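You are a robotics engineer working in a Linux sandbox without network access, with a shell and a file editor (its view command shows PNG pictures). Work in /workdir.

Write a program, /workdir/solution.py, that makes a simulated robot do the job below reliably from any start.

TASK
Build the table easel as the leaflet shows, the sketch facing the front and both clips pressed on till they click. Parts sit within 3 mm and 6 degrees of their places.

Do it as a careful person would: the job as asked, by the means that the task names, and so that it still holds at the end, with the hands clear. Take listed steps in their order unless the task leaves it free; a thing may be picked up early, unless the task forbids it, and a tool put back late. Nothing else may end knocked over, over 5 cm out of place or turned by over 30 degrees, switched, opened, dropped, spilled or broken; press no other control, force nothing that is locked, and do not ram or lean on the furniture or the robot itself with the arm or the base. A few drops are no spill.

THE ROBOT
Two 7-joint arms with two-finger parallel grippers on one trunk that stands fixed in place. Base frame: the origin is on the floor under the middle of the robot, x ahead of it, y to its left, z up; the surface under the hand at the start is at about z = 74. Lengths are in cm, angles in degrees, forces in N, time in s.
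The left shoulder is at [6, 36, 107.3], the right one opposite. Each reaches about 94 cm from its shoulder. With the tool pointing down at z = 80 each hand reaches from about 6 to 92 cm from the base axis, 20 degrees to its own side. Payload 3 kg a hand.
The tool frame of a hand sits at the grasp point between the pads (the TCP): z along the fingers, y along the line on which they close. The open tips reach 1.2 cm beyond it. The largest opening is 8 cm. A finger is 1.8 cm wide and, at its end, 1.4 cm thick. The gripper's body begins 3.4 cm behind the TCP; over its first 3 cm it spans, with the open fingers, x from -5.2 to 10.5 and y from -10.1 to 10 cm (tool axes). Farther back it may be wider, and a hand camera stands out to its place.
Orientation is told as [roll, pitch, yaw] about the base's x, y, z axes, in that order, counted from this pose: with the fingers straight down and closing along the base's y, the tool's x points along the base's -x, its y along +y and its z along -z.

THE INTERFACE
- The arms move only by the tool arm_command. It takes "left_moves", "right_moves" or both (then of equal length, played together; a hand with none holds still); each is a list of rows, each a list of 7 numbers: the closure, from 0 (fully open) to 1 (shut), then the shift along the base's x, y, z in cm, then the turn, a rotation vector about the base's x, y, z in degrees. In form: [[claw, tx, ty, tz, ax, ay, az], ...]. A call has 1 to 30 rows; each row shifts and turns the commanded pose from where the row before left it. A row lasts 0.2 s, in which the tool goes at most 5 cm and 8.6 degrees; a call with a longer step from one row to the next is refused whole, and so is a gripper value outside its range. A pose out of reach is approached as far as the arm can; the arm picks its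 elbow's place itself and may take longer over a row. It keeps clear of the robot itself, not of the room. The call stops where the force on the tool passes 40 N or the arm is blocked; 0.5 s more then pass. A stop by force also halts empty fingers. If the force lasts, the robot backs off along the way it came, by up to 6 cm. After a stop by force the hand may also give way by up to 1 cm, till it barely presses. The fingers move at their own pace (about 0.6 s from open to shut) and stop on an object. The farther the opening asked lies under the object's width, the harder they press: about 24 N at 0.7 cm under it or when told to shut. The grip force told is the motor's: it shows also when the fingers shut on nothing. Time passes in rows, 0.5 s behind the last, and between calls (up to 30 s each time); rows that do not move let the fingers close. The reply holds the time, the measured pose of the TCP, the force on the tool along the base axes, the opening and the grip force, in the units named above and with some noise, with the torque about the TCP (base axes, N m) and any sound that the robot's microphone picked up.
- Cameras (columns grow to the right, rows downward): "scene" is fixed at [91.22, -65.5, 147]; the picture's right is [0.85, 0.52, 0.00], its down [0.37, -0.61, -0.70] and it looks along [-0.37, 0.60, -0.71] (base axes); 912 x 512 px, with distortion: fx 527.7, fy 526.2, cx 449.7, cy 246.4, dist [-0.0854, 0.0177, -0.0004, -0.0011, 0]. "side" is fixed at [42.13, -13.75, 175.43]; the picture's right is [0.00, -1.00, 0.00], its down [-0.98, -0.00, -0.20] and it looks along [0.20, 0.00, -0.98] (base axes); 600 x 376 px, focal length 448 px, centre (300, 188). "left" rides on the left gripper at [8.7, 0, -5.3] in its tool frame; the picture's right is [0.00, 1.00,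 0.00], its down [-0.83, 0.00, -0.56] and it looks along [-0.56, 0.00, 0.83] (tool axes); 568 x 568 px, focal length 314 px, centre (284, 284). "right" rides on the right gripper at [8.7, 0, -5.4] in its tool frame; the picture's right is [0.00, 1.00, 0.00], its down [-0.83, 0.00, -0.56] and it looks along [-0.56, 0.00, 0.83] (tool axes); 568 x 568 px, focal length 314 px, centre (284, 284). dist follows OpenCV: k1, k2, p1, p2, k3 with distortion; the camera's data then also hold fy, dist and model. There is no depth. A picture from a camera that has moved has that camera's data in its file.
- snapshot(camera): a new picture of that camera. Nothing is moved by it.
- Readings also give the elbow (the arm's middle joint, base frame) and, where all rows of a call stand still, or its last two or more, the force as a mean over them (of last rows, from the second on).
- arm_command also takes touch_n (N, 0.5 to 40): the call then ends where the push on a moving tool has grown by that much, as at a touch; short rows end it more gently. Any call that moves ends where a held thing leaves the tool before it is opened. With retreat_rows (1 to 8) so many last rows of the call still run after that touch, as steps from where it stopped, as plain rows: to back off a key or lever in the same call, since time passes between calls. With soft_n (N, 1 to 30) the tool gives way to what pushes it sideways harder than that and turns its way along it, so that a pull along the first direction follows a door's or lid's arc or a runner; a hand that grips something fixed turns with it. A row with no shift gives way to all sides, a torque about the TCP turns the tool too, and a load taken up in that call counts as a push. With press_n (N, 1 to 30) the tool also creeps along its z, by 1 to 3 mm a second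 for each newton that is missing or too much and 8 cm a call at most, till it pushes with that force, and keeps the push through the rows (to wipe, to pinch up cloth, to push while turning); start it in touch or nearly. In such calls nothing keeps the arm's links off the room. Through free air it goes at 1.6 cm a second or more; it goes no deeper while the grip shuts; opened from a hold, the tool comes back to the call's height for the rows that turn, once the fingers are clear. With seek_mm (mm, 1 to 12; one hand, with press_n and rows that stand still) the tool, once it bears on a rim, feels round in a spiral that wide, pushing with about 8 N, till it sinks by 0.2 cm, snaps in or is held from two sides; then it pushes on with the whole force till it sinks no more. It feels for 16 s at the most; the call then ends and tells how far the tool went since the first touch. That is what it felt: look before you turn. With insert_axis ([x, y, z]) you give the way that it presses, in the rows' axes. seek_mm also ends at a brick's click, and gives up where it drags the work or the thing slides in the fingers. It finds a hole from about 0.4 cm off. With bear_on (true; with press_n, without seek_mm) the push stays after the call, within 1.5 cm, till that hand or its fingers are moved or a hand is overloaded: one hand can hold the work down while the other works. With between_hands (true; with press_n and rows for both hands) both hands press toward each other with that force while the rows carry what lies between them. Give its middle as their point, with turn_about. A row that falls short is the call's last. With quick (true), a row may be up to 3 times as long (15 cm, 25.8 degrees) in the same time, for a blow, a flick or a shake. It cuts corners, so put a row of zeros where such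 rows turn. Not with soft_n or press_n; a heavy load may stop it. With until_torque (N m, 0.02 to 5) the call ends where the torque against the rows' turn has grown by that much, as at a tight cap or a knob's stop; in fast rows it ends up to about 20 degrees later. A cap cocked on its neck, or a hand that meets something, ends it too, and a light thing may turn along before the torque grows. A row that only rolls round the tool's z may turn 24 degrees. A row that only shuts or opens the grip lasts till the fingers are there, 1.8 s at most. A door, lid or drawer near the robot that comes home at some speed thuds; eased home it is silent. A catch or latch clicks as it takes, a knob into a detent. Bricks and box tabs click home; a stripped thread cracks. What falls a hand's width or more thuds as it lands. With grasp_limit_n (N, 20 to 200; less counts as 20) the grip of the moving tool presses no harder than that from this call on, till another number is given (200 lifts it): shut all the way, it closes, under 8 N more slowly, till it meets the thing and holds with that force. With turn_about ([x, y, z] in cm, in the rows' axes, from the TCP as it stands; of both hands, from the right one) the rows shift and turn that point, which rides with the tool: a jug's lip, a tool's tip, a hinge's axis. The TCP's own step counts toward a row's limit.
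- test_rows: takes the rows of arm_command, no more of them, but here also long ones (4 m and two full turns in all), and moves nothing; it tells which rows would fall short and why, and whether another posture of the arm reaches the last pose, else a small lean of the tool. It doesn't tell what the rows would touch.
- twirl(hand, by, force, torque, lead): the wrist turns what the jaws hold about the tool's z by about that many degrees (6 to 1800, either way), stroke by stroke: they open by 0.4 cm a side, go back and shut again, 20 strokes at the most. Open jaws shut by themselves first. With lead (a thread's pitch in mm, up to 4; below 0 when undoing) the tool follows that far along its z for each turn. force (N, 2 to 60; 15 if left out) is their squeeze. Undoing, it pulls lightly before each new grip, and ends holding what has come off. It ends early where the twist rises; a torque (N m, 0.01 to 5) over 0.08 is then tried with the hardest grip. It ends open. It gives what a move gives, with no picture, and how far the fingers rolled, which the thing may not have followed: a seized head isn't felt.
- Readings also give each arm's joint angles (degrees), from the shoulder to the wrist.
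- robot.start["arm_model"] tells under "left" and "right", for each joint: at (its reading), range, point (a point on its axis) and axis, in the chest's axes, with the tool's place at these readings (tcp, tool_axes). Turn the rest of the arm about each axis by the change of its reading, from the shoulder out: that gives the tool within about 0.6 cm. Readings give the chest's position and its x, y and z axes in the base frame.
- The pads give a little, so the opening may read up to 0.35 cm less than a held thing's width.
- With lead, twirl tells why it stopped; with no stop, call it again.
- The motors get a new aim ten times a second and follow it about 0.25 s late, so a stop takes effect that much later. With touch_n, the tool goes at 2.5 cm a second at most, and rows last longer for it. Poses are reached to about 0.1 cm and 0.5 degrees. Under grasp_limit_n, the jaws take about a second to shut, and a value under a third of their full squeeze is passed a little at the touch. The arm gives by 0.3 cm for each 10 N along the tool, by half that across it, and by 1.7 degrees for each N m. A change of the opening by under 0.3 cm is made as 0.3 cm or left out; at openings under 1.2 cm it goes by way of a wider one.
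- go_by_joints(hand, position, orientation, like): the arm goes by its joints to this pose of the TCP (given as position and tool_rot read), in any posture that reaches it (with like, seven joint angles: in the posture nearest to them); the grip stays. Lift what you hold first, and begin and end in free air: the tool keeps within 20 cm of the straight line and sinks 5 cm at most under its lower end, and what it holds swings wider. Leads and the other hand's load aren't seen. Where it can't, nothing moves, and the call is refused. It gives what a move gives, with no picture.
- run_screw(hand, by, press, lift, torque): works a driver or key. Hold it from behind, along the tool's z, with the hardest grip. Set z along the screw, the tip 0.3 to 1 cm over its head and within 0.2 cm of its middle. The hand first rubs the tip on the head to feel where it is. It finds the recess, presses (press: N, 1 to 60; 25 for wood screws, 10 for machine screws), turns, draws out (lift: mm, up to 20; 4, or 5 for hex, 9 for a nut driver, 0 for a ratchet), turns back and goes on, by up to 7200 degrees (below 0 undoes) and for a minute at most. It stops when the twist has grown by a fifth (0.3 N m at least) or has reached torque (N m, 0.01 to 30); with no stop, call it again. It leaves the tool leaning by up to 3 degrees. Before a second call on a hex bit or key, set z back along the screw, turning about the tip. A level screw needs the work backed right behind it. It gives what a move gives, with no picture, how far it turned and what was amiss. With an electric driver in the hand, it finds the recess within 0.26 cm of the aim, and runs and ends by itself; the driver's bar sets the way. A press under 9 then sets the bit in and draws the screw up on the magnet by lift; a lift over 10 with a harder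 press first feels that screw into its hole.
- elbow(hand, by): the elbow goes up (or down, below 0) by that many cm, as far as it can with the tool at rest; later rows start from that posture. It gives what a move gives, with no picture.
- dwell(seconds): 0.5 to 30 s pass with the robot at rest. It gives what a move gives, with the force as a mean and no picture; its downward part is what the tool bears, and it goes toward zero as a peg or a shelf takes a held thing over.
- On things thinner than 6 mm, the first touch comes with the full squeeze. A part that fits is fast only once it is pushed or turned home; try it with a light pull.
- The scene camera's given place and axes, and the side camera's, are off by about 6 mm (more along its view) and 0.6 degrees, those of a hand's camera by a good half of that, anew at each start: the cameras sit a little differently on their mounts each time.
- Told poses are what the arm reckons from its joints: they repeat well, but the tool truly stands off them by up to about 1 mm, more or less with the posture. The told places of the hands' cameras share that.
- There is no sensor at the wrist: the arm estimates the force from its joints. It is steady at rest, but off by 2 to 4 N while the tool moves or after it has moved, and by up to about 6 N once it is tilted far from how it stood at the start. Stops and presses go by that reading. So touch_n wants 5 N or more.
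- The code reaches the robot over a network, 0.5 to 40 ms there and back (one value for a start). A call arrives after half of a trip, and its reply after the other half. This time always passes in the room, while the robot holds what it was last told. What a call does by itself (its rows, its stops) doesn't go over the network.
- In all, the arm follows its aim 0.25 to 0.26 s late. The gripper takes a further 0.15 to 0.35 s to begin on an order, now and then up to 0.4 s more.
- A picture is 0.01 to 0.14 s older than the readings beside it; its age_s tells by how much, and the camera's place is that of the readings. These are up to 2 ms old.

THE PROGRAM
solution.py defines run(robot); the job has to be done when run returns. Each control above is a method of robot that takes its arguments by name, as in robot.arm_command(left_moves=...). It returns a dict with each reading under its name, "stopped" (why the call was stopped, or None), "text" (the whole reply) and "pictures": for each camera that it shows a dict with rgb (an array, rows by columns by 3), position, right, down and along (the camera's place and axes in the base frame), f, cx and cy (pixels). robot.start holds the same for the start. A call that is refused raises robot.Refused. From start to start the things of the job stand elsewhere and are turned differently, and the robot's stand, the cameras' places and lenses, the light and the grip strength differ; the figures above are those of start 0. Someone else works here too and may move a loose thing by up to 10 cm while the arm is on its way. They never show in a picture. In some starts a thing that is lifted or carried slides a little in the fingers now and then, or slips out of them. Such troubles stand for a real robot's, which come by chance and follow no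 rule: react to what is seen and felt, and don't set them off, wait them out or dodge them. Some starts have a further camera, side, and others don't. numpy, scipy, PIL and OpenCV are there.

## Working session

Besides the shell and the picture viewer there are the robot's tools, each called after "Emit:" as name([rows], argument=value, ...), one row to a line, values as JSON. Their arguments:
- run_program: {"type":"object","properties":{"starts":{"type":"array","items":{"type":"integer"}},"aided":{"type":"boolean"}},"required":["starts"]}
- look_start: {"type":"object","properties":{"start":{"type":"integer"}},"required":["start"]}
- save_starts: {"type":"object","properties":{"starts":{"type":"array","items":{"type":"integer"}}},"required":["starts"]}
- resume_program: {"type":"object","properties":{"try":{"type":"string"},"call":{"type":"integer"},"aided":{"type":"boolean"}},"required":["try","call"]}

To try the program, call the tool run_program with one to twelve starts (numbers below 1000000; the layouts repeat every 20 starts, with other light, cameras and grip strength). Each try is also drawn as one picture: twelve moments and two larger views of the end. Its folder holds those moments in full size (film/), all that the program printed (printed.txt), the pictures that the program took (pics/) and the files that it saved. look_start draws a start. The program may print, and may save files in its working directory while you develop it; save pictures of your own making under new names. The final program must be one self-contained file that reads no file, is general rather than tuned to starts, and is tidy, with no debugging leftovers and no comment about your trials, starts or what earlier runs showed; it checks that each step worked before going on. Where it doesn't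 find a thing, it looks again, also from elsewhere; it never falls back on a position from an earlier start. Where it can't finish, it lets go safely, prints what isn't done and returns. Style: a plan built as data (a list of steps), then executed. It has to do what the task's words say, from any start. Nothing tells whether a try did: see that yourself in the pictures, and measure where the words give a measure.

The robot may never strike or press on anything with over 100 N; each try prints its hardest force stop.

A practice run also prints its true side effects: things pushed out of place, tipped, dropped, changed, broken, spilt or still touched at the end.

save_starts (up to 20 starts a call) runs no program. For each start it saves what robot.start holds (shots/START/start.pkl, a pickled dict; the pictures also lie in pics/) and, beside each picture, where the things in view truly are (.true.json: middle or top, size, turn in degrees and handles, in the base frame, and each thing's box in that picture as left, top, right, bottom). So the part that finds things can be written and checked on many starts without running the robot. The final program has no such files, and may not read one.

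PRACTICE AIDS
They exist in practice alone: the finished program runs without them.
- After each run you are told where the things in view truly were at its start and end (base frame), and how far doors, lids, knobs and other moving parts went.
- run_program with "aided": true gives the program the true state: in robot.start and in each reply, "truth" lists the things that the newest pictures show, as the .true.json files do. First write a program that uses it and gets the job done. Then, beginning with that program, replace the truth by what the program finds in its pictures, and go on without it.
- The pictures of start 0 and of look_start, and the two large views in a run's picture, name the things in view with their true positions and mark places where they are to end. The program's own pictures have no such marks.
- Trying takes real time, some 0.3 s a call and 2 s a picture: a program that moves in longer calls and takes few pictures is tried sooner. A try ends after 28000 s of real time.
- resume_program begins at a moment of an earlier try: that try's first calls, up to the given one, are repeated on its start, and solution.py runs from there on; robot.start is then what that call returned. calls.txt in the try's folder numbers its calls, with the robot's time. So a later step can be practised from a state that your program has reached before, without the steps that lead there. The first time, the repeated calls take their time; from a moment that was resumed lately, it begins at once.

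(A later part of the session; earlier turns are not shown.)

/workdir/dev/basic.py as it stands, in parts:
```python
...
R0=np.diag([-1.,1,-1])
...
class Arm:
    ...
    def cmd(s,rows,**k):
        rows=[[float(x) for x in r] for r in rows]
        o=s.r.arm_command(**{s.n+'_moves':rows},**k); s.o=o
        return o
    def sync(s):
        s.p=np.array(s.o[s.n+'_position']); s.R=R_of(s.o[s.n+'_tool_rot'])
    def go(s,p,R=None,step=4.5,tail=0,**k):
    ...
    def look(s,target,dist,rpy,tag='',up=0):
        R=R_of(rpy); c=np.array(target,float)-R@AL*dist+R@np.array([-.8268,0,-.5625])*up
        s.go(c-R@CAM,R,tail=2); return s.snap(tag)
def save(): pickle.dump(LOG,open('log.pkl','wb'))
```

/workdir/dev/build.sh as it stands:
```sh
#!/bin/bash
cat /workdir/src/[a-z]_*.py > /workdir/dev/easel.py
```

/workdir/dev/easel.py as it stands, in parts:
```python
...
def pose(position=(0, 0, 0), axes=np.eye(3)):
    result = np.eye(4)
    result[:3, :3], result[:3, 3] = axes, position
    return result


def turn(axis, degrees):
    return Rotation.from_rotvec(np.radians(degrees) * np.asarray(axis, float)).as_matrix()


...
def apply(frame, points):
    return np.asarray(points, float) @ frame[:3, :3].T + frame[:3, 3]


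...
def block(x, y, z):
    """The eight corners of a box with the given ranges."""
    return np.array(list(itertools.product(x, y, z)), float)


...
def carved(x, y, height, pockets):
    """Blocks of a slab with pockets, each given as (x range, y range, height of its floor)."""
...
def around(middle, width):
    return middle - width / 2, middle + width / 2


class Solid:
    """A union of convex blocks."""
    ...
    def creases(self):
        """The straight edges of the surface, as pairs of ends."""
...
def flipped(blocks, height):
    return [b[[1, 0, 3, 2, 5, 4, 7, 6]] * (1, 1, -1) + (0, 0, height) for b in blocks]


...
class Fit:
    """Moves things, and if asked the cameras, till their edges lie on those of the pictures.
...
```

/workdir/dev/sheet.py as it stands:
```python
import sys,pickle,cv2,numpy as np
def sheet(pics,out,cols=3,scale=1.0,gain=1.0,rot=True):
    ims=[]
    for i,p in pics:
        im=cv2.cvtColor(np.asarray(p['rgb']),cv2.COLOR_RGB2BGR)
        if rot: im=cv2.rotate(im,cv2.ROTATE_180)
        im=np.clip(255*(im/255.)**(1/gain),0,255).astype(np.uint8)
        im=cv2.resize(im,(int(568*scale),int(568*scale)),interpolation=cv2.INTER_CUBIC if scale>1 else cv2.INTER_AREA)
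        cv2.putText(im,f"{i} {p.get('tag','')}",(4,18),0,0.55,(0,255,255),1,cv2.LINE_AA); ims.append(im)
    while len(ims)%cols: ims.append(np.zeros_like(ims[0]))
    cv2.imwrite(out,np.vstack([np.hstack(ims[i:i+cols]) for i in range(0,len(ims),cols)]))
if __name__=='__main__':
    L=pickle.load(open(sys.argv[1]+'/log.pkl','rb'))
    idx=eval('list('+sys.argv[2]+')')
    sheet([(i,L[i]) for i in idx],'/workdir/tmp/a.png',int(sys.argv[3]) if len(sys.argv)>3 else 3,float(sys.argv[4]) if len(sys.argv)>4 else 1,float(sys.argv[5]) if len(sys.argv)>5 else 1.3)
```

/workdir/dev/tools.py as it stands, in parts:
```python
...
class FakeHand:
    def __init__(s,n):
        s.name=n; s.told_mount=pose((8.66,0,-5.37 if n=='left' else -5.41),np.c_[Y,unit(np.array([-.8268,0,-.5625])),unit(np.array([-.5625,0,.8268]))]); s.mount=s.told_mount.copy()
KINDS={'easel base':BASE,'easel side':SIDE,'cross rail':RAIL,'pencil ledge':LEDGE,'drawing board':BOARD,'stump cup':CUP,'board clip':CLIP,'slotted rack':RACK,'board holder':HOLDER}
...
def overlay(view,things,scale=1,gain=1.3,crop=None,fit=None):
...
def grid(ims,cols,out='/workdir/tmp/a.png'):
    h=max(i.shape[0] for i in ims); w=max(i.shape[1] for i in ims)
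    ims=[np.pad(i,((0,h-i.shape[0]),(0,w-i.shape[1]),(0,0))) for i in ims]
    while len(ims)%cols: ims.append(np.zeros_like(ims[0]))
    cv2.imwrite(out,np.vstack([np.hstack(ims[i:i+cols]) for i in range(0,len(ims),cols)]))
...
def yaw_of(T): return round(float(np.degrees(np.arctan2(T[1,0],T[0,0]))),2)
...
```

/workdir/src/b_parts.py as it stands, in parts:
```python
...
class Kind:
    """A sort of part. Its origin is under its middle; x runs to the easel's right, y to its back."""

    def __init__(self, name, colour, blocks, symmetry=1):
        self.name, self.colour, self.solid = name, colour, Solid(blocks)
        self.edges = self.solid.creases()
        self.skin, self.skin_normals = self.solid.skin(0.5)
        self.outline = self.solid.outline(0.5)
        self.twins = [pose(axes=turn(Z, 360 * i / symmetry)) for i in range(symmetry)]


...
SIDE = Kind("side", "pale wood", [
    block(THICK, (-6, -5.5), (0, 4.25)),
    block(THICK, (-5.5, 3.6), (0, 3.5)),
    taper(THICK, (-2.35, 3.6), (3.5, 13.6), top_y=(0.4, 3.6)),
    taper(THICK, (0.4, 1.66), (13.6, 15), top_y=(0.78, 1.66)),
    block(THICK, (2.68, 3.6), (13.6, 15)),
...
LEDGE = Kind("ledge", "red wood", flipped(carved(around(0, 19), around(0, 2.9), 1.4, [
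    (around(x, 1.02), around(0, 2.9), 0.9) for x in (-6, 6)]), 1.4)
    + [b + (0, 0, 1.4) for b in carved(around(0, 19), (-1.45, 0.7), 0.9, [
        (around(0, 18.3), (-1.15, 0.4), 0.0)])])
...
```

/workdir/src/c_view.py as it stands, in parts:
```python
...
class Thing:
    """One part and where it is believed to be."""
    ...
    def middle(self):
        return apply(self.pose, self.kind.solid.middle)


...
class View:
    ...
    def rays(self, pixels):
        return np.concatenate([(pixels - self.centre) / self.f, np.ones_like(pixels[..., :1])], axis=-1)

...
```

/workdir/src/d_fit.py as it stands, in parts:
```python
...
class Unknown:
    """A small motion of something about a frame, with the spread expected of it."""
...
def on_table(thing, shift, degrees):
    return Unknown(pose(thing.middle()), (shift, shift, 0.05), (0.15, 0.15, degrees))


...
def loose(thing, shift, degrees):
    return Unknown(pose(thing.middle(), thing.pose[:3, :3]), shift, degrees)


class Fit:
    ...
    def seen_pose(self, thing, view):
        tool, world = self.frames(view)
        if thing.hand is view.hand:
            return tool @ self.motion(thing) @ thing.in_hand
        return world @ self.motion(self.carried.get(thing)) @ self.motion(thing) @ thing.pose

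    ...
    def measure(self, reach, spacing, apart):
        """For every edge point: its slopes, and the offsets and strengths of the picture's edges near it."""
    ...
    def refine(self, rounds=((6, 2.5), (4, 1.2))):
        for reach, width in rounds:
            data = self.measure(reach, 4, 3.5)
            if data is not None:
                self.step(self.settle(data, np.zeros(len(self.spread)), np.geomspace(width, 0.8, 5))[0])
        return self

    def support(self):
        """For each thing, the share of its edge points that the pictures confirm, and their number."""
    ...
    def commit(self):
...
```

View /workdir/tmp/a.png

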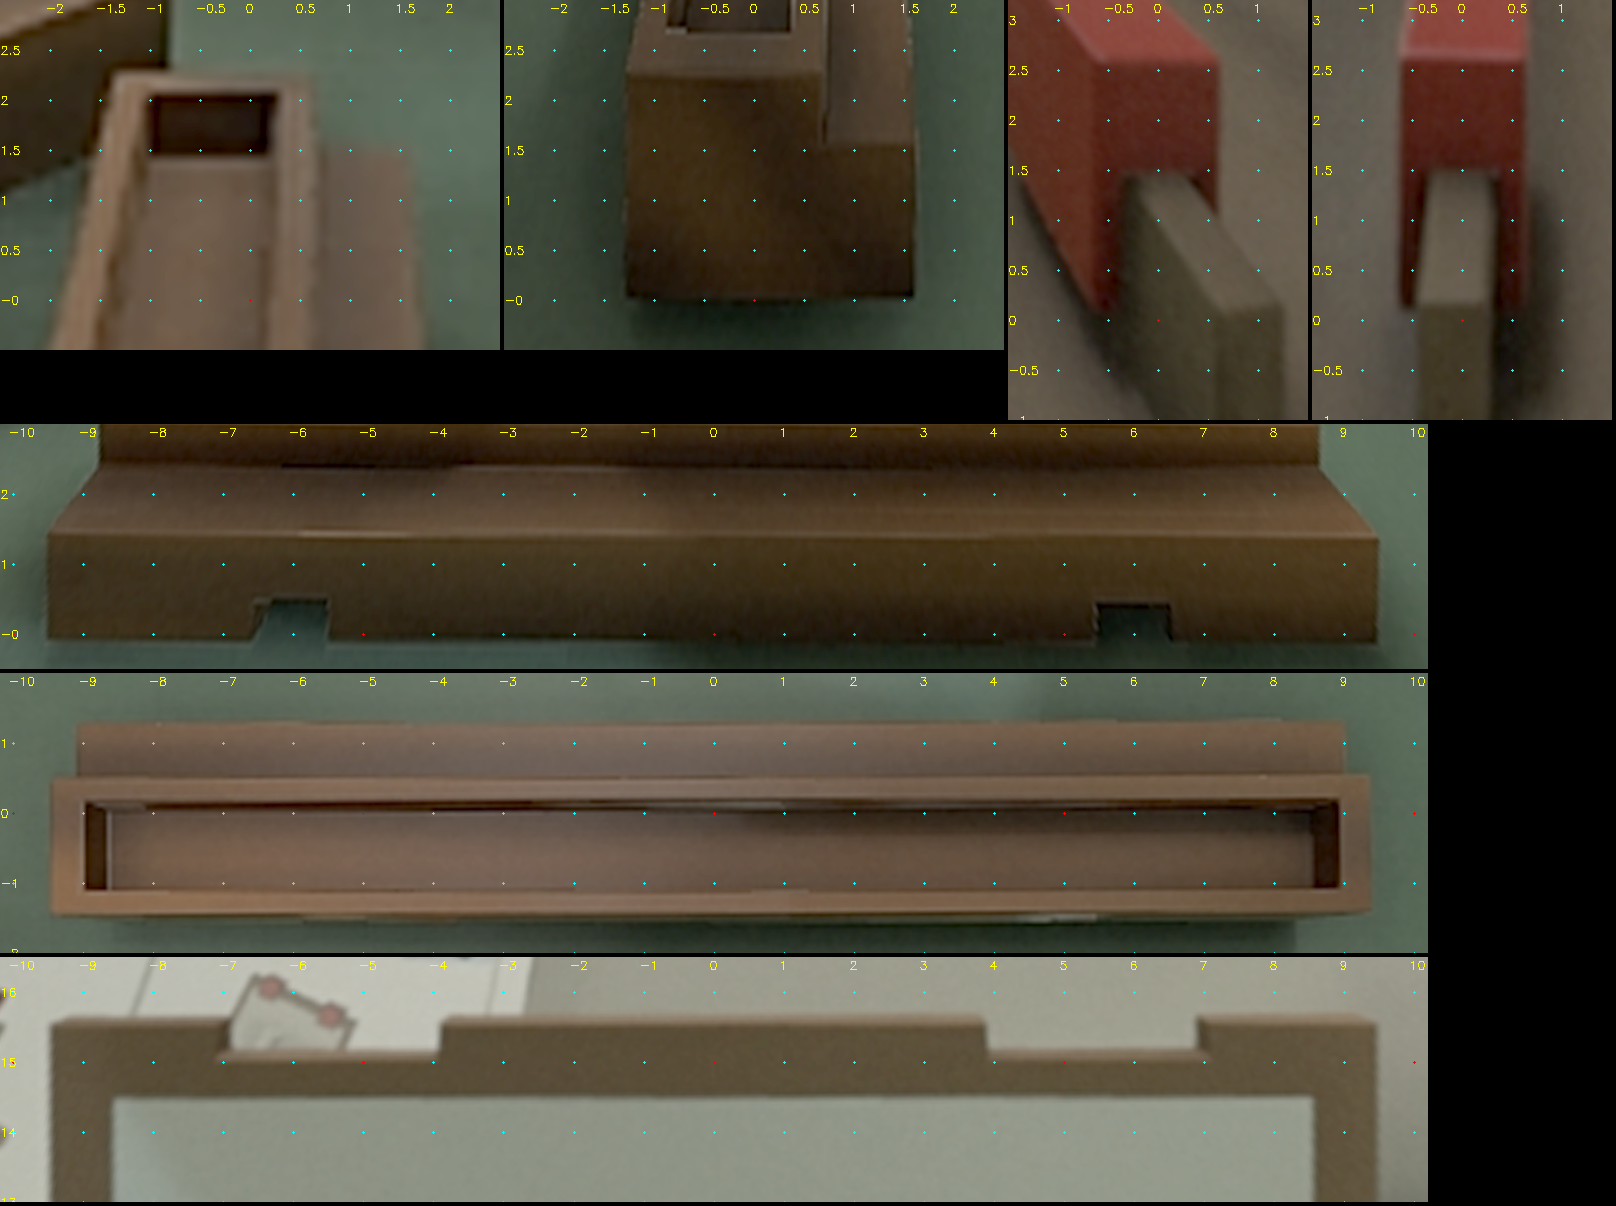

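```bash
cd /workdir; python3 - <<'E'
s=open('src/b_parts.py').read()
s=s.replace('''    def __init__(self, name, colour, blocks, symmetry=1):
        self.name, self.colour, self.solid = name, colour, Solid(blocks)
        self.edges = self.solid.creases()''','''    def __init__(self, name, colour, blocks, symmetry=1, printed=()):
        self.name, self.colour, self.solid = name, colour, Solid(blocks)
        self.edges = np.array([*self.solid.creases(), *printed])''')
s=s[:s.index('LEDGE = ')]+'''LEDGE = Kind("ledge", "red wood", flipped(carved(around(0, 19), around(0, 2.9), 1.5, [
    (around(x, 1.06), around(0, 2.9), 1.0) for x in (-6, 6)]), 1.5)
    + [b + (0, 0, 1.5) for b in carved(around(0, 19), (-1.45, 0.55), 0.8, [
        (around(0, 18.0), (-1.1, 0.2), 0.0)])])
SKETCH = block(around(0, 17.2), [-0.31], (1.0, 14.5))
BOARD = Kind("board", "brown wood", carved(around(0, 19), around(0, 0.6), 15.5, [
    (around(x, 3.12), around(0, 0.6), 15.0) for x in (-5.5, 5.5)]),
    printed=SKETCH[[(0, 1), (2, 3), (0, 2), (1, 3)]])
CLIP = Kind("clip", "red", flipped(carved(around(0, 3), around(0, 1.3), 2.6, [
    (around(0, 3), around(0, 0.72), 1.2)]), 2.6), symmetry=2)
CUP = Kind("cup", "blue", carved(around(0, 3.6), around(0, 3.6), 6.0, [
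    (around(0, 3.1), around(0, 3.1), 0.3)]), symmetry=4)
RACK = Kind("rack", "dark wood", carved(around(0, 17), around(0, 25), 1.8, [
    *((around(x, 1.1), around(5, 12.2), 0.6) for x in (-4, 4)),
    *((around(0, 16.2), around(y, 1.1), 0.8) for y in (-5, -10))]))
HOLDER = Kind("holder", "dark wood", carved(around(0, 20), around(0, 12), 2.0, [
    (around(0, 19.2), around(4, 0.8), 0.5)]) + [block(around(0, 14), around(-3.2, 0.6), (2, 4))])
'''
open('src/b_parts.py','w').write(s)
E
dev/build.sh
cat > dev/dims.py <<'E'
from tools import *
def dims(f,prior=0.1):
    data=f.measure(5,3,3.5)
    keys={}
    ents=[];n=0
    for row in f.rows:
        t,v=row['thing'],row['view']; fr=f.seen_pose(t,v)
        E=t.kind.edges[row['edges']]; ends=apply(fr,E); rays=v.rays(row['pixels'])
        a,b=ends[:,0],ends[:,1]-ends[:,0]
        c1,c2=np.cross(rays,a),np.cross(rays,b); s=-(c1*c2).sum(1)/(c2*c2).sum(1); P=a+s[:,None]*b
        nn=row['normals']; pull=(np.c_[nn,-(nn*P[:,:2]).sum(1)/P[:,2]]*v.f/P[:,2:])@fr[:3,:3]
        for i in range(len(P)):
            for e,w in((0,1-s[i]),(1,s[i])):
                for ax in range(3):
                    k=keys.setdefault((t.kind.name,ax,round(E[i,e,ax],3)),len(keys)); ents.append((n+i,k,w*pull[i,ax]))
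        n+=len(P)
    D=np.zeros((n,len(keys)))
    for i,k,w in ents: D[i,k]+=w
    lim={}
    for t in f.things: lim[t.kind.name]=(t.kind.solid.low,t.kind.solid.high)
    sp=np.array([0.003 if min(abs(v-lim[nm][0][ax]),abs(v-lim[nm][1][ax]))<1e-3 else prior for nm,ax,v in keys])
    S=np.c_[data[0],D]; spread=np.r_[f.spread,sp]; x=np.zeros(len(spread)); r=np.arange(n)
    for w in (3,2.5,2,1.5,1.2,1,.8,.7,.7):
        m=data[1]-(S@x)[:,None]; W=data[2]*np.exp(-.5*(m/w)**2); b=W.argmax(1); W=W[r,b]*2
        N=(S.T*W)@S+np.diag(spread**-2.); x=np.linalg.solve(N,S.T@(W*data[1][r,b]))
    sd=np.sqrt(np.diag(np.linalg.inv(N)))[len(f.spread):]; x=x[len(f.spread):]
    last=None
    for k in sorted(keys):
        if sp[keys[k]]<0.01: continue
        if k[:2]!=last: print('\n',k[0],'xyz'[k[1]],end=': '); last=k[:2]
        print(f'{k[2]:g}->{k[2]+x[keys[k]]:.3f}({sd[keys[k]]*1000:.0f})',end=' ')
    print()
E
cat > tmp/m.py <<'E'
import sys; sys.path.insert(0,'dev')
from dims import *
H,T,V=pickle.load(open('tmp/cal.pkl','rb'))
K={k.name:k for k in KINDS.values()}
things=[Thing(K[n],p) for n,p in T]
things[5].pose[2,3]=74
things.append(Thing(HOLDER,pose((63.65,-26.9,74),turn(Z,-83.4))))
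for it in range(2):
    U={h:Unknown(pose(h.mount[:3,3]),0.3,0.3) for h in H.values()}
    U.update({t:(on_table(t,.1,.5) if t.kind not in(BOARD,SIDE,CLIP,LEDGE) else loose(t,.1,.5)) for t in things})
    U.update({v:Unknown(np.eye(4),.04,.05) for v in V})
    f=Fit(V,U,things).refine(((8,4),(5,2),(4,1.2))); print([(t.kind.name,round(float(a),2),b) for t,(a,b) in f.support().items()]); f.commit()
for t in things: print(t.kind.name,t.middle().round(2),yaw_of(t.pose),t.pose[:2,2].round(3))
dims(f)
pickle.dump((H,[(t.kind.name,t.pose) for t in things],V),open('tmp/cal2.pkl','wb'))
grid([overlay(V[i],things,1.5,crop=(0,0,568,400)) for i in (3,10,12,18)],2)
E
python3 tmp/m.py
```

```text
[('base', 0.88, 4122), ('side', 0.93, 1050), ('side', 0.94, 925), ('rail', 0.95, 1312), ('rail', 0.97, 906), ('ledge', 0.89, 2904), ('board', 0.9, 1434), ('cup', 0.87, 547), ('clip', 0.94, 311), ('clip', 0.91, 338), ('rack', 0.95, 4262), ('holder', 0.8, 2358)]
[('base', 0.88, 4121), ('side', 0.93, 1049), ('side', 0.95, 924), ('rail', 0.95, 1311), ('rail', 0.97, 906), ('ledge', 0.9, 2903), ('board', 0.89, 1432), ('cup', 0.87, 547), ('clip', 0.93, 322), ('clip', 0.91, 338), ('rack', 0.95, 4259), ('holder', 0.8, 2360)]
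base [56.32  0.6  74.99] -89.57 [-0.002 -0.002]
side [57.54 28.49 82.18] -89.8 [ 0.003 -0.004]
side [57.55 20.48 82.16] -90.11 [0.002 0.002]
rail [37.12 21.63 75.42] 84.76 [-0.007 -0.002]
rail [69.62 25.49 75.44] -85.77 [-0.014 -0.002]
ledge [39.94 -0.13 75.15] 123.8 [0.009 0.006]
board [ 67.64 -26.41  82.24] -83.52 [ 0.001 -0.   ]
cup [ 48.75 -21.37  76.98] -60.73 [-0.     0.006]
clip [ 60.03 -23.26  77.89] -83.53 [-0.018 -0.004]
clip [ 60.96 -31.21  77.86] -83.65 [-0.019 -0.002]
rack [52.55 24.51 74.93] -90.02 [-0.002 -0.002]
holder [ 63.67 -26.9   75.97] -83.35 [-0.005 -0.001]

 base x: -9.01->-9.032(6) -7.99->-8.026(5) 2.99->3.007(5) 4.01->3.995(6) 7.14->7.350(7) 10.86->11.085(8) 
 base y: -6.06->-6.057(7) 1.14->1.156(10) 4.86->4.896(12) 6.06->6.056(16) 
 base z: 0.6->0.763(12) 0.8->0.859(11) 
 board x: -8.6->-8.556(6) -7.06->-7.130(17) -3.94->-3.935(17) 3.94->3.922(13) 7.06->7.125(18) 8.6->8.551(5) 
 board y: -0.31->-0.337(5) 
 board z: 1->1.086(96) 14.5->14.456(7) 15->15.001(10) 
 clip y: -0.36->-0.379(13) 0.36->0.278(13) 
 clip z: 1.4->1.472(14) 
 cup x: -1.55->-1.524(10) 1.55->1.578(11) 
 cup y: -1.55->-1.555(9) 1.55->1.545(10) 
 cup z: 0.3->0.323(66) 
 holder x: -9.6->-9.637(24) -7->-7.002(11) 7->6.947(9) 9.6->9.633(9) 
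 holder y: -3.5->-3.479(5) -2.9->-2.900(6) 3.6->3.779(7) 4.4->4.437(58) 
 holder z: 0.5->0.500(100) 2->2.002(6) 
 ledge x: -9->-9.033(7) -6.53->-6.557(27) -5.47->-5.457(33) 5.47->5.513(31) 6.53->6.582(23) 9->9.042(7) 
 ledge y: -1.1->-1.155(4) 0.2->0.169(4) 0.55->0.507(4) 
 ledge z: 0.5->0.649(14) 1.5->1.593(4) 
 rack x: -8.1->-8.138(8) -4.55->-4.534(9) -3.45->-3.498(9) 3.45->3.515(8) 4.55->4.550(9) 8.1->8.150(9) 
 rack y: -10.55->-10.556(5) -9.45->-9.490(5) -5.55->-5.547(5) -4.45->-4.487(6) -1.1->-1.153(16) 11.1->11.129(21) 
 rack z: 0.8->0.756(7) 
 rail x: -6.51->-6.522(7) -5.49->-5.486(7) 5.49->5.486(14) 6.51->6.545(14) 
 rail z: 1.4->1.434(8) 
 side y: -5.5->-5.484(12) -2.35->-2.361(11) 0.4->0.461(17) 0.401->0.430(38) 0.78->0.790(22) 0.781->0.830(34) 1.66->1.693(15) 2.68->2.694(16) 3.6->3.602(10) 4.32->4.299(12) 5.34->5.295(10) 
 side z: 3.2->3.169(15) 3.5->3.562(11) 4.25->4.267(15) 4.6->4.568(13) 13.6->13.594(12) 
```

View /workdir/tmp/a.png

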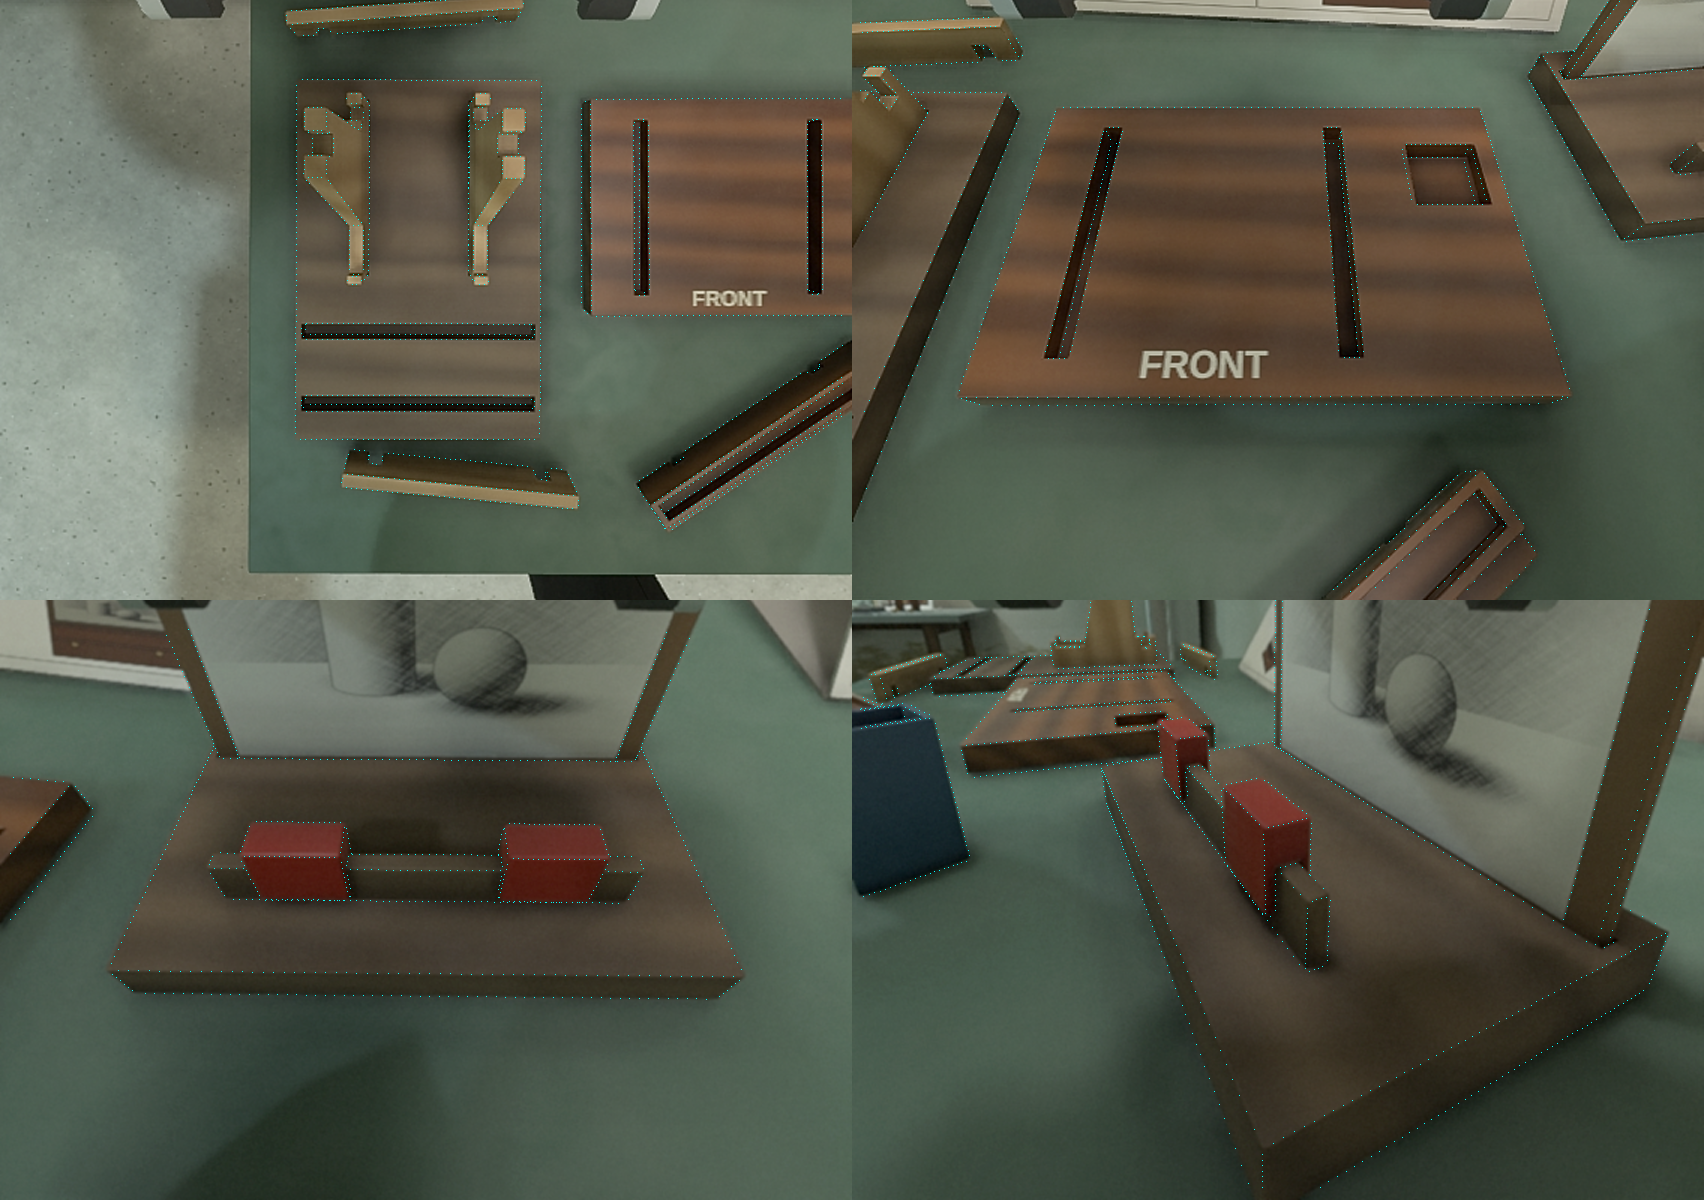

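```bash
cd /workdir; cat > solution.py <<'E'
import sys; sys.path.insert(0,'/workdir/dev')
from basic import *
def run(robot):
    L=Arm(robot,'left');R=Arm(robot,'right')
    def cam(a):
        p=robot.snapshot(camera=a.n)['pictures'][a.n]
        M=np.c_[p['right'],p['down'],p['along']]; Mt=np.c_[[0,1,0],[-.8268,0,-.5625],[-.5625,0,.8268]]
        Rt=M@Mt.T
        return (p['position']-Rt@[8.66,0,-5.37]-a.p).round(3), Rot.from_matrix(Rt@a.R.T).as_rotvec(degrees=True).round(3)
    def rd(a,o): return (np.array(o['left_position'])-a.p).round(2), o['left_tool_rot'],o['left_wrist_force']
    R.go([45,-45,112],R0)
    L.go([50,5,95],R0)
    print('A',cam(L)); print('A',cam(L))
    for i in range(3): o=robot.dwell(seconds=1); print('dwell',rd(L,o),cam(L))
    for d in [(0,.03,0)]*4+[(0,-.03,0)]*4+[(0.1,0,0),(-.1,0,0),(0,0,-1),(0,0,-1),(0,0,1),(0,0,-1)]:
        o=L.cmd([[0,*d,0,0,0]]); L.p=L.p+d; print('step',d,rd(L,o),cam(L))
    for d in [(.1,0,0)]*3+[(-.1,0,0)]*3+[(0,.2,0),(0,-.2,0),(0,0,.2),(0,0,-.2)]:
        o=L.cmd([[0,0,0,0,*d]]); L.R=Rot.from_rotvec(d,degrees=True).as_matrix()@L.R; print('turn',d,rd(L,o),cam(L))
    for like,pos,ori in [([20,0,15,125,0,55,35],[55,5,110],[0,0,0]),([40,10,0,125,0,55,-60],[55,5,110],[0,0,-100]),([0,10,40,125,0,55,100],[55,5,110],[0,0,90]),([40,10,0,125,0,55,-120],[55,5,110],[0,0,170])]:
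        try:
            t=L.o['t']; o=robot.go_by_joints(hand='left',position=pos,orientation=ori,like=like); L.o=o; L.sync(); print(like,o['left_joint angles'],o['left_position'],o['left_tool_rot'],o['t']-t,o['stopped'])
        except robot.Refused as e: print('refused',e)
    o=robot.go_by_joints(hand='left',position=[55,5,110],orientation=[0,0,0],like=[20,0,15,125,0,55,35]); L.o=o; L.sync()
    L.go([55,35,110],R0)
    R.go([60,-10,105],R0)
    R.look([76.2,-8.3,78.6],12.5,[0,-24,-3],'above',up=2.0)
    R.go([60,-10,105],R0)
    R.go([45,-45,112],R0)
    L.go([60,5,105],R0)
    L.look([76.2,-8.3,78.6],12.5,[0,-24,-3],'above',up=2.0)
    L.look([77.2,10.5,78.6],12.5,[0,-24,-3],'done',up=2.0)
    L.go([60,5,105],R0)
    save()
E
```

```text
(no output)
```

Emit:
run_program(starts=[1])

```text
start 1: the program ran to its end; ended at 70 s after 75 calls; force stops 0; side effects: none; picture: runs/006_start1/film.png
truly, at the start (base frame, cm): easel base middle [56.3, 0.6, 75.0], turned -90.0 degrees; easel side middle [57.5, 28.5, 82.1], turned -90.0 degrees; easel side middle [57.5, 20.5, 82.1], turned -90.0 degrees; cross rail middle [37.1, 21.6, 75.4], turned 85.0 degrees; cross rail middle [69.5, 25.5, 75.4], turned -86.0 degrees; pencil ledge middle [39.9, -0.1, 75.1], turned 124.0 degrees; drawing board middle [67.6, -26.3, 82.2], turned -83.0 degrees; stump cup middle [48.7, -21.3, 77.0], turned -60.0 degrees; board clip middle [60.0, -23.2, 77.9], turned -83.0 degrees; board clip middle [60.9, -31.1, 77.9], turned -83.0 degrees; slotted rack middle [52.5, 24.5, 74.9], turned -90.0 degrees; board holder middle [63.6, -26.8, 76.0], turned -83.0 degrees; easel leaflet middle [83.1, 1.1, 87.3], turned -93.0 degrees; eraser pack middle [62.0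, -47.0, 74.9], turned -83.0 degrees; brown mailer left inner wall middle [44.6, -51.6, 74.1], turned to 0.0 degrees (shut 90.0, open 0.0)
truly, at the end (base frame, cm): easel base middle [56.3, 0.6, 75.0], turned -90.0 degrees; easel side middle [57.5, 28.5, 82.1], turned -90.0 degrees; easel side middle [57.5, 20.5, 82.1], turned -90.0 degrees; cross rail middle [37.1, 21.6, 75.4], turned 85.0 degrees; cross rail middle [69.5, 25.5, 75.4], turned -86.0 degrees; pencil ledge middle [39.9, -0.1, 75.1], turned 124.0 degrees; drawing board middle [67.6, -26.3, 82.2], turned -83.0 degrees; stump cup middle [48.7, -21.3, 77.0], turned -60.0 degrees; board clip middle [60.0, -23.2, 77.9], turned -83.0 degrees; board clip middle [60.9, -31.1, 77.9], turned -83.0 degrees; easel leaflet middle [83.1, 1.1, 87.3], turned -93.0 degrees; slotted rack middle [52.5, 24.5, 74.9], turned -90.0 degrees; brown mailer left inner wall middle [44.6, -51.6, 74.1], turned to 0.0 degrees (shut 90.0, open 0.0); brown mailer left wall top middle [44.6, -54.5, 74.1], turned to 0.0 degrees (shut 90.0, open 0.0); brown mailer left outer wall middle [44.6, -57.5, 74.1], turned to -0.0 degrees (shut 90.0, open 0.0); brown mailer left back ear middle [53.0, -57.9, 74.1], turned to 0.0 degrees (shut 90.0, open 0.0)
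truly, parts that move: brown mailer left inner wall turns from 90 (shut) to 0 (open) degrees: 0 at the start, 0 to 0 on the way, 0 at the end; brown mailer left wall top turns from 90 (shut) to 0 (open) degrees: 0 at the start, 0 to 0 on the way, 0 at the end; brown mailer left outer wall turns from 90 (shut) to 0 (open) degrees: -0 at the start, -0 to -0 on the way, -0 at the end; brown mailer left back ear turns from 90 (shut) to 0 (open) degrees: 0 at the start, 0 to 0 on the way, 0 at the end
 -0.028]))
turn (0, -0.2, 0) (array([-0.04,  0.02, -0.02]), [-0.1, -0.1, 0.0], [-1.1, 0.3, 1.4]) (array([-0.033, -0.005, -0.028]), array([-0.006, -0.078, -0.03 ]))
turn (0, 0, 0.2) (array([-0.04,  0.02, -0.02]), [-0.1, -0.1, 0.0], [-1.0, 0.3, 1.3]) (array([-0.023, -0.004, -0.028]), array([-0.005, -0.078, -0.226]))
turn (0, 0, -0.2) (array([-0.04,  0.02, -0.02]), [-0.1, -0.1, 0.0], [-1.1, 0.3, 1.4]) (array([-0.033, -0.005, -0.028]), array([-0.006, -0.078, -0.03 ]))
[20, 0, 15, 125, 0, 55, 35] [29.2, 4.4, 3.2, 108.6, -0.3, 67.0, 32.3] [55.02, 4.99, 110.08] [0.0, 0.0, -0.2] 1.3000000000000007 None
[40, 10, 0, 125, 0, 55, -60] [25.4, 4.4, 7.2, 108.8, -0.8, 66.9, -67.2] [54.97, 5.0, 110.0] [0.0, 0.2, -100.1] 3.099999999999998 None
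[0, 10, 40, 125, 0, 55, 100] [-74.3, -50.0, 83.1, 105.1, 49.8, 85.5, 89.7] [55.04, 4.97, 109.97] [0.0, 0.1, 90.0] 4.400000000000002 None
[40, 10, 0, 125, 0, 55, -120] [5.6, 4.8, 27.6, 108.9, -2.4, 66.8, -155.9] [54.98, 5.0, 109.97] [0.0, 0.0, 170.1] 6.5 None
go left [ 55.  35. 110.] err [-0.05 -0.01  0.01] [-0.1 -0.1 -0.1] None F [0.5, -0.7, 0.5] [0.13, 0.02, 0.07] gap 8.0 0.0 [8.2, -11.3, -6.7, 126.9, -1.4, 64.2, 2.1]
go right [ 60. -10. 105.] err [ 0.03 -0.05  0.04] [ 0.   0.  -0.1] None F [-1.7, 0.1, -0.7] [0.06, -0.12, -0.03] gap 8.0 0.1 [13.9, 10.0, 12.4, 109.0, -2.4, 61.2, 27.4]
go right [76.75 -8.33 85.53] err [ 0.04 -0.03  0.05] [-0.  -0.2  0.1] None F [0.7, 0.2, -0.4] [0.14, -0.15, -0.17] gap 8.0 0.0 [22.3, 44.6, -1.1, 91.8, -23.6, 23.2, 44.7]
go right [ 60. -10. 105.] err [-0.02 -0.03 -0.1 ] [-0.2 -0.2 -0. ] None F [-0.3, -1.0, -1.4] [0.22, 0.06, -0.03] gap 8.0 0.0 [13.8, 10.0, 12.6, 109.3, -2.8, 60.9, 27.7]
go right [ 45. -45. 112.] err [0.05 0.04 0.05] [-0.2  0.   0. ] None F [-1.2, -0.6, -0.4] [0.26, 0.01, 0.01] gap 8.0 0.1 [-3.1, -28.2, -8.5, 139.3, -4.6, 68.7, -8.9]
go left [ 60.   5. 105.] err [-0.06  0.    0.05] [0. 0. 0.] None F [-0.1, -1.3, -0.5] [0.15, -0.21, 0.14] gap 8.0 0.0 [22.1, 13.8, 8.5, 103.7, -2.3, 62.7, 31.4]
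go left [76.75 -8.33 85.53] err [-0.07 -0.04  0.08] [ 0.1 -0.1  0.2] None F [0.1, 1.0, 1.1] [-0.13, 0.03, -0.1] gap 8.0 0.0 [33.7, 59.8, -0.4, 63.4, -19.5, 37.4, 44.3]
go left [77.75 10.47 85.53] err [-0.05 -0.06  0.09] [ 0.1 -0.1  0.2] None F [0.2, 1.0, 0.6] [-0.08, -0.02, -0.11] gap 8.0 0.0 [19.3, 44.5, 0.1, 92.5, -19.5, 20.8, 33.5]
go left [ 60.   5. 105.] err [-0.02  0.01 -0.02] [ 0.1 -0.3  0.3] None F [-1.0, -1.1, 0.4] [0.07, -0.15, -0.01] gap 8.0 0.1 [19.4, 13.9, 11.4, 103.9, -3.3, 62.3, 32.4]
```

```bash
cd /workdir; head -33 runs/006_start1/printed.txt | sed 's/array//g; s/  */ /g' | cut -c1-190;  python3 dev/sheet.py runs/006_start1 '[1,2]' 2 1.6 1.8
```

```text
go right [ 45. -45. 112.] err [-0.05 0. -0.07] [ 0.2 -0.1 -0.1] None F [-0.8, 1.0, -0.8] [-0.05, -0.09, -0.07] gap 8.0 0.1 [-2.1, -28.6, -9.7, 139.6, -4.7, 68.5, -8.8]
go left [50. 5. 95.] err [-0.11 0. -0.08] [ 0.1 -0.1 0. ] None F [-0.9, -0.6, 1.0] [-0.01, -0.11, 0.1] gap 8.0 0.0 [21.2, 7.8, 14.2, 128.5, -2.9, 44.0, 37.4]
A (([-0.11 , 0.024, -0.043]), ([ 0.117, -0.111, 0.018]))
A (([-0.101, 0.009, -0.044]), ([ 0.094, -0.107, 0.004]))
dwell (([-0.07, 0.03, -0.07]), [-0.1, -0.1, 0.0], [-1.1, -2.1, 1.2]) (([-0.073, 0.035, -0.03 ]), ([ 0.004, -0.067, -0.037]))
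dwell (([-0.08, 0.03, -0.07]), [-0.1, -0.1, 0.0], [-1.1, -2.1, 1.2]) (([-0.073, 0.035, -0.04 ]), ([ 0.004, -0.067, -0.037]))
dwell (([-0.08, 0.03, -0.07]), [-0.1, -0.1, 0.0], [-1.1, -2.1, 1.3]) (([-0.073, 0.035, -0.04 ]), ([ 0.004, -0.067, -0.037]))
step (0, 0.03, 0) (([-0.08, 0. , -0.07]), [-0.1, -0.1, 0.0], [-1.0, -2.1, 1.2]) (([-0.073, 0.005, -0.04 ]), ([ 0.004, -0.067, -0.037]))
step (0, 0.03, 0) (([ 0.02, 0.02, -0.05]), [-0.1, -0.1, 0.0], [-0.7, -1.4, 0.6]) (([ 0.007, 0.026, -0.038]), ([-0.007, -0.078, -0.018]))
step (0, 0.03, 0) (([ 0.01, -0.01, -0.06]), [-0.1, -0.1, 0.0], [-0.6, -1.5, 0.6]) (([ 0.007, -0.015, -0.049]), ([-0.008, -0.075, -0.022]))
step (0, 0.03, 0) (([ 0.01, -0.04, -0.06]), [-0.1, -0.1, 0.0], [-0.7, -1.5, 0.6]) (([ 0.007, -0.045, -0.049]), ([-0.008, -0.075, -0.022]))
step (0, -0.03, 0) (([-0.03, 0.03, -0.07]), [-0.1, -0.1, 0.0], [-0.2, -0.9, 0.4]) (([-0.033, 0.025, -0.058]), ([-0.008, -0.078, -0.025]))
step (0, -0.03, 0) (([-0.03, 0.06, -0.07]), [-0.1, -0.1, 0.0], [-0.2, -1.0, 0.3]) (([-0.043, 0.055, -0.059]), ([-0.008, -0.075, -0.025]))
step (0, -0.03, 0) (([ 0.02, 0. , -0.06]), [-0.1, -0.1, 0.0], [0.2, -0.9, 0.4]) (([ 0.006, -0.025, -0.049]), ([-0.009, -0.07 , -0.03 ]))
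step (0, -0.03, 0) (([ 0.02, 0.03, -0.07]), [-0.1, -0.1, 0.0], [0.2, -1.0, 0.4]) (([ 0.006, 0.015, -0.061]), ([-0.012, -0.062, -0.02 ]))
step (0.1, 0, 0) (([-0.08, 0.03, -0.07]), [-0.1, -0.1, 0.0], [0.3, -0.9, 0.4]) (([-0.094, 0.005, -0.061]), ([-0.015, -0.062, -0.023]))
step (-0.1, 0, 0) (([ 0.02, 0.03, -0.07]), [-0.1, -0.1, 0.0], [0.2, -0.9, 0.4]) (([ 0.006, 0.015, -0.061]), ([-0.012, -0.064, -0.023]))
step (0, 0, -1) (([-0.02, 0.01, 0.01]), [-0.1, -0.1, 0.0], [-0.9, -1.0, 0.1]) (([-0.035, 0.013, -0.021]), ([ 0.005, -0.057, -0.049]))
step (0, 0, -1) (([-0.04, 0. , 0.02]), [-0.1, -0.1, 0.0], [0.1, 0.3, -0.1]) (([-0.021, 0.002, 0.035]), ([-0.01 , -0.099, -0.047]))
step (0, 0, 1) (([-0.06, 0.02, -0.04]), [-0.1, -0.1, 0.0], [-0.2, -0.3, 0.0]) (([-0.052, 0.023, -0.026]), ([-0.028, -0.091, -0.03 ]))
step (0, 0, -1) (([-0.05, 0.01, 0.01]), [-0.1, -0.1, 0.0], [-1.3, 0.8, 0.6]) (([-0.052, -0.004, 0.011]), ([-0.004, -0.079, -0.029]))
turn (0.1, 0, 0) (([-0.04, 0.02, -0.02]), [-0.1, -0.1, 0.0], [-1.2, 0.8, 0.5]) (([-0.043, 0.005, -0.02 ]), ([-0.099, -0.067, -0.034]))
turn (0.1, 0, 0) (([-0.04, 0.01, -0.02]), [-0.1, -0.1, 0.0], [-1.2, 0.8, 0.5]) (([-0.054, 0.004, -0.019]), ([-0.2 , -0.07 , -0.041]))
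turn (0.1, 0, 0) (([-0.03, 0. , -0.01]), [0.4, 0.2, 0.0], [-1.2, 0.5, 1.1]) (([-0.026, 0.03 , -0.016]), ([ 0.135, 0.173, -0.007]))
turn (-0.1, 0, 0) (([-0.03, 0.01, -0.02]), [0.4, 0.2, 0.0], [-1.3, 0.5, 1.2]) (([-0.034, 0.032, -0.033]), ([ 0.222, 0.153, -0.046]))
turn (-0.1, 0, 0) (([-0.03, 0.02, -0.03]), [-0.1, -0.1, 0.0], [-1.1, 0.2, 1.3]) (([-0.032, 0.001, -0.036]), ([-0.117, -0.091, -0.046]))
turn (-0.1, 0, 0) (([-0.04, 0.02, -0.02]), [-0.1, -0.1, 0.0], [-1.1, 0.3, 1.3]) (([-0.023, -0.004, -0.028]), ([-0.005, -0.078, -0.026]))
turn (0, 0.2, 0) (([-0.04, 0.02, -0.02]), [-0.1, -0.1, 0.0], [-1.2, 0.3, 1.3]) (([-0.023, -0.005, -0.028]), ([-0.008, -0.278, -0.028]))
turn (0, -0.2, 0) (([-0.04, 0.02, -0.02]), [-0.1, -0.1, 0.0], [-1.1, 0.3, 1.4]) (([-0.033, -0.005, -0.028]), ([-0.006, -0.078, -0.03 ]))
turn (0, 0, 0.2) (([-0.04, 0.02, -0.02]), [-0.1, -0.1, 0.0], [-1.0, 0.3, 1.3]) (([-0.023, -0.004, -0.028]), ([-0.005, -0.078, -0.226]))
turn (0, 0, -0.2) (([-0.04, 0.02, -0.02]), [-0.1, -0.1, 0.0], [-1.1, 0.3, 1.4]) (([-0.033, -0.005, -0.028]), ([-0.006, -0.078, -0.03 ]))
[20, 0, 15, 125, 0, 55, 35] [29.2, 4.4, 3.2, 108.6, -0.3, 67.0, 32.3] [55.02, 4.99, 110.08] [0.0, 0.0, -0.2] 1.3000000000000007 None
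[40, 10, 0, 125, 0, 55, -60] [25.4, 4.4, 7.2, 108.8, -0.8, 66.9, -67.2] [54.97, 5.0, 110.0] [0.0, 0.2, -100.1] 3.099999999999998 None
```

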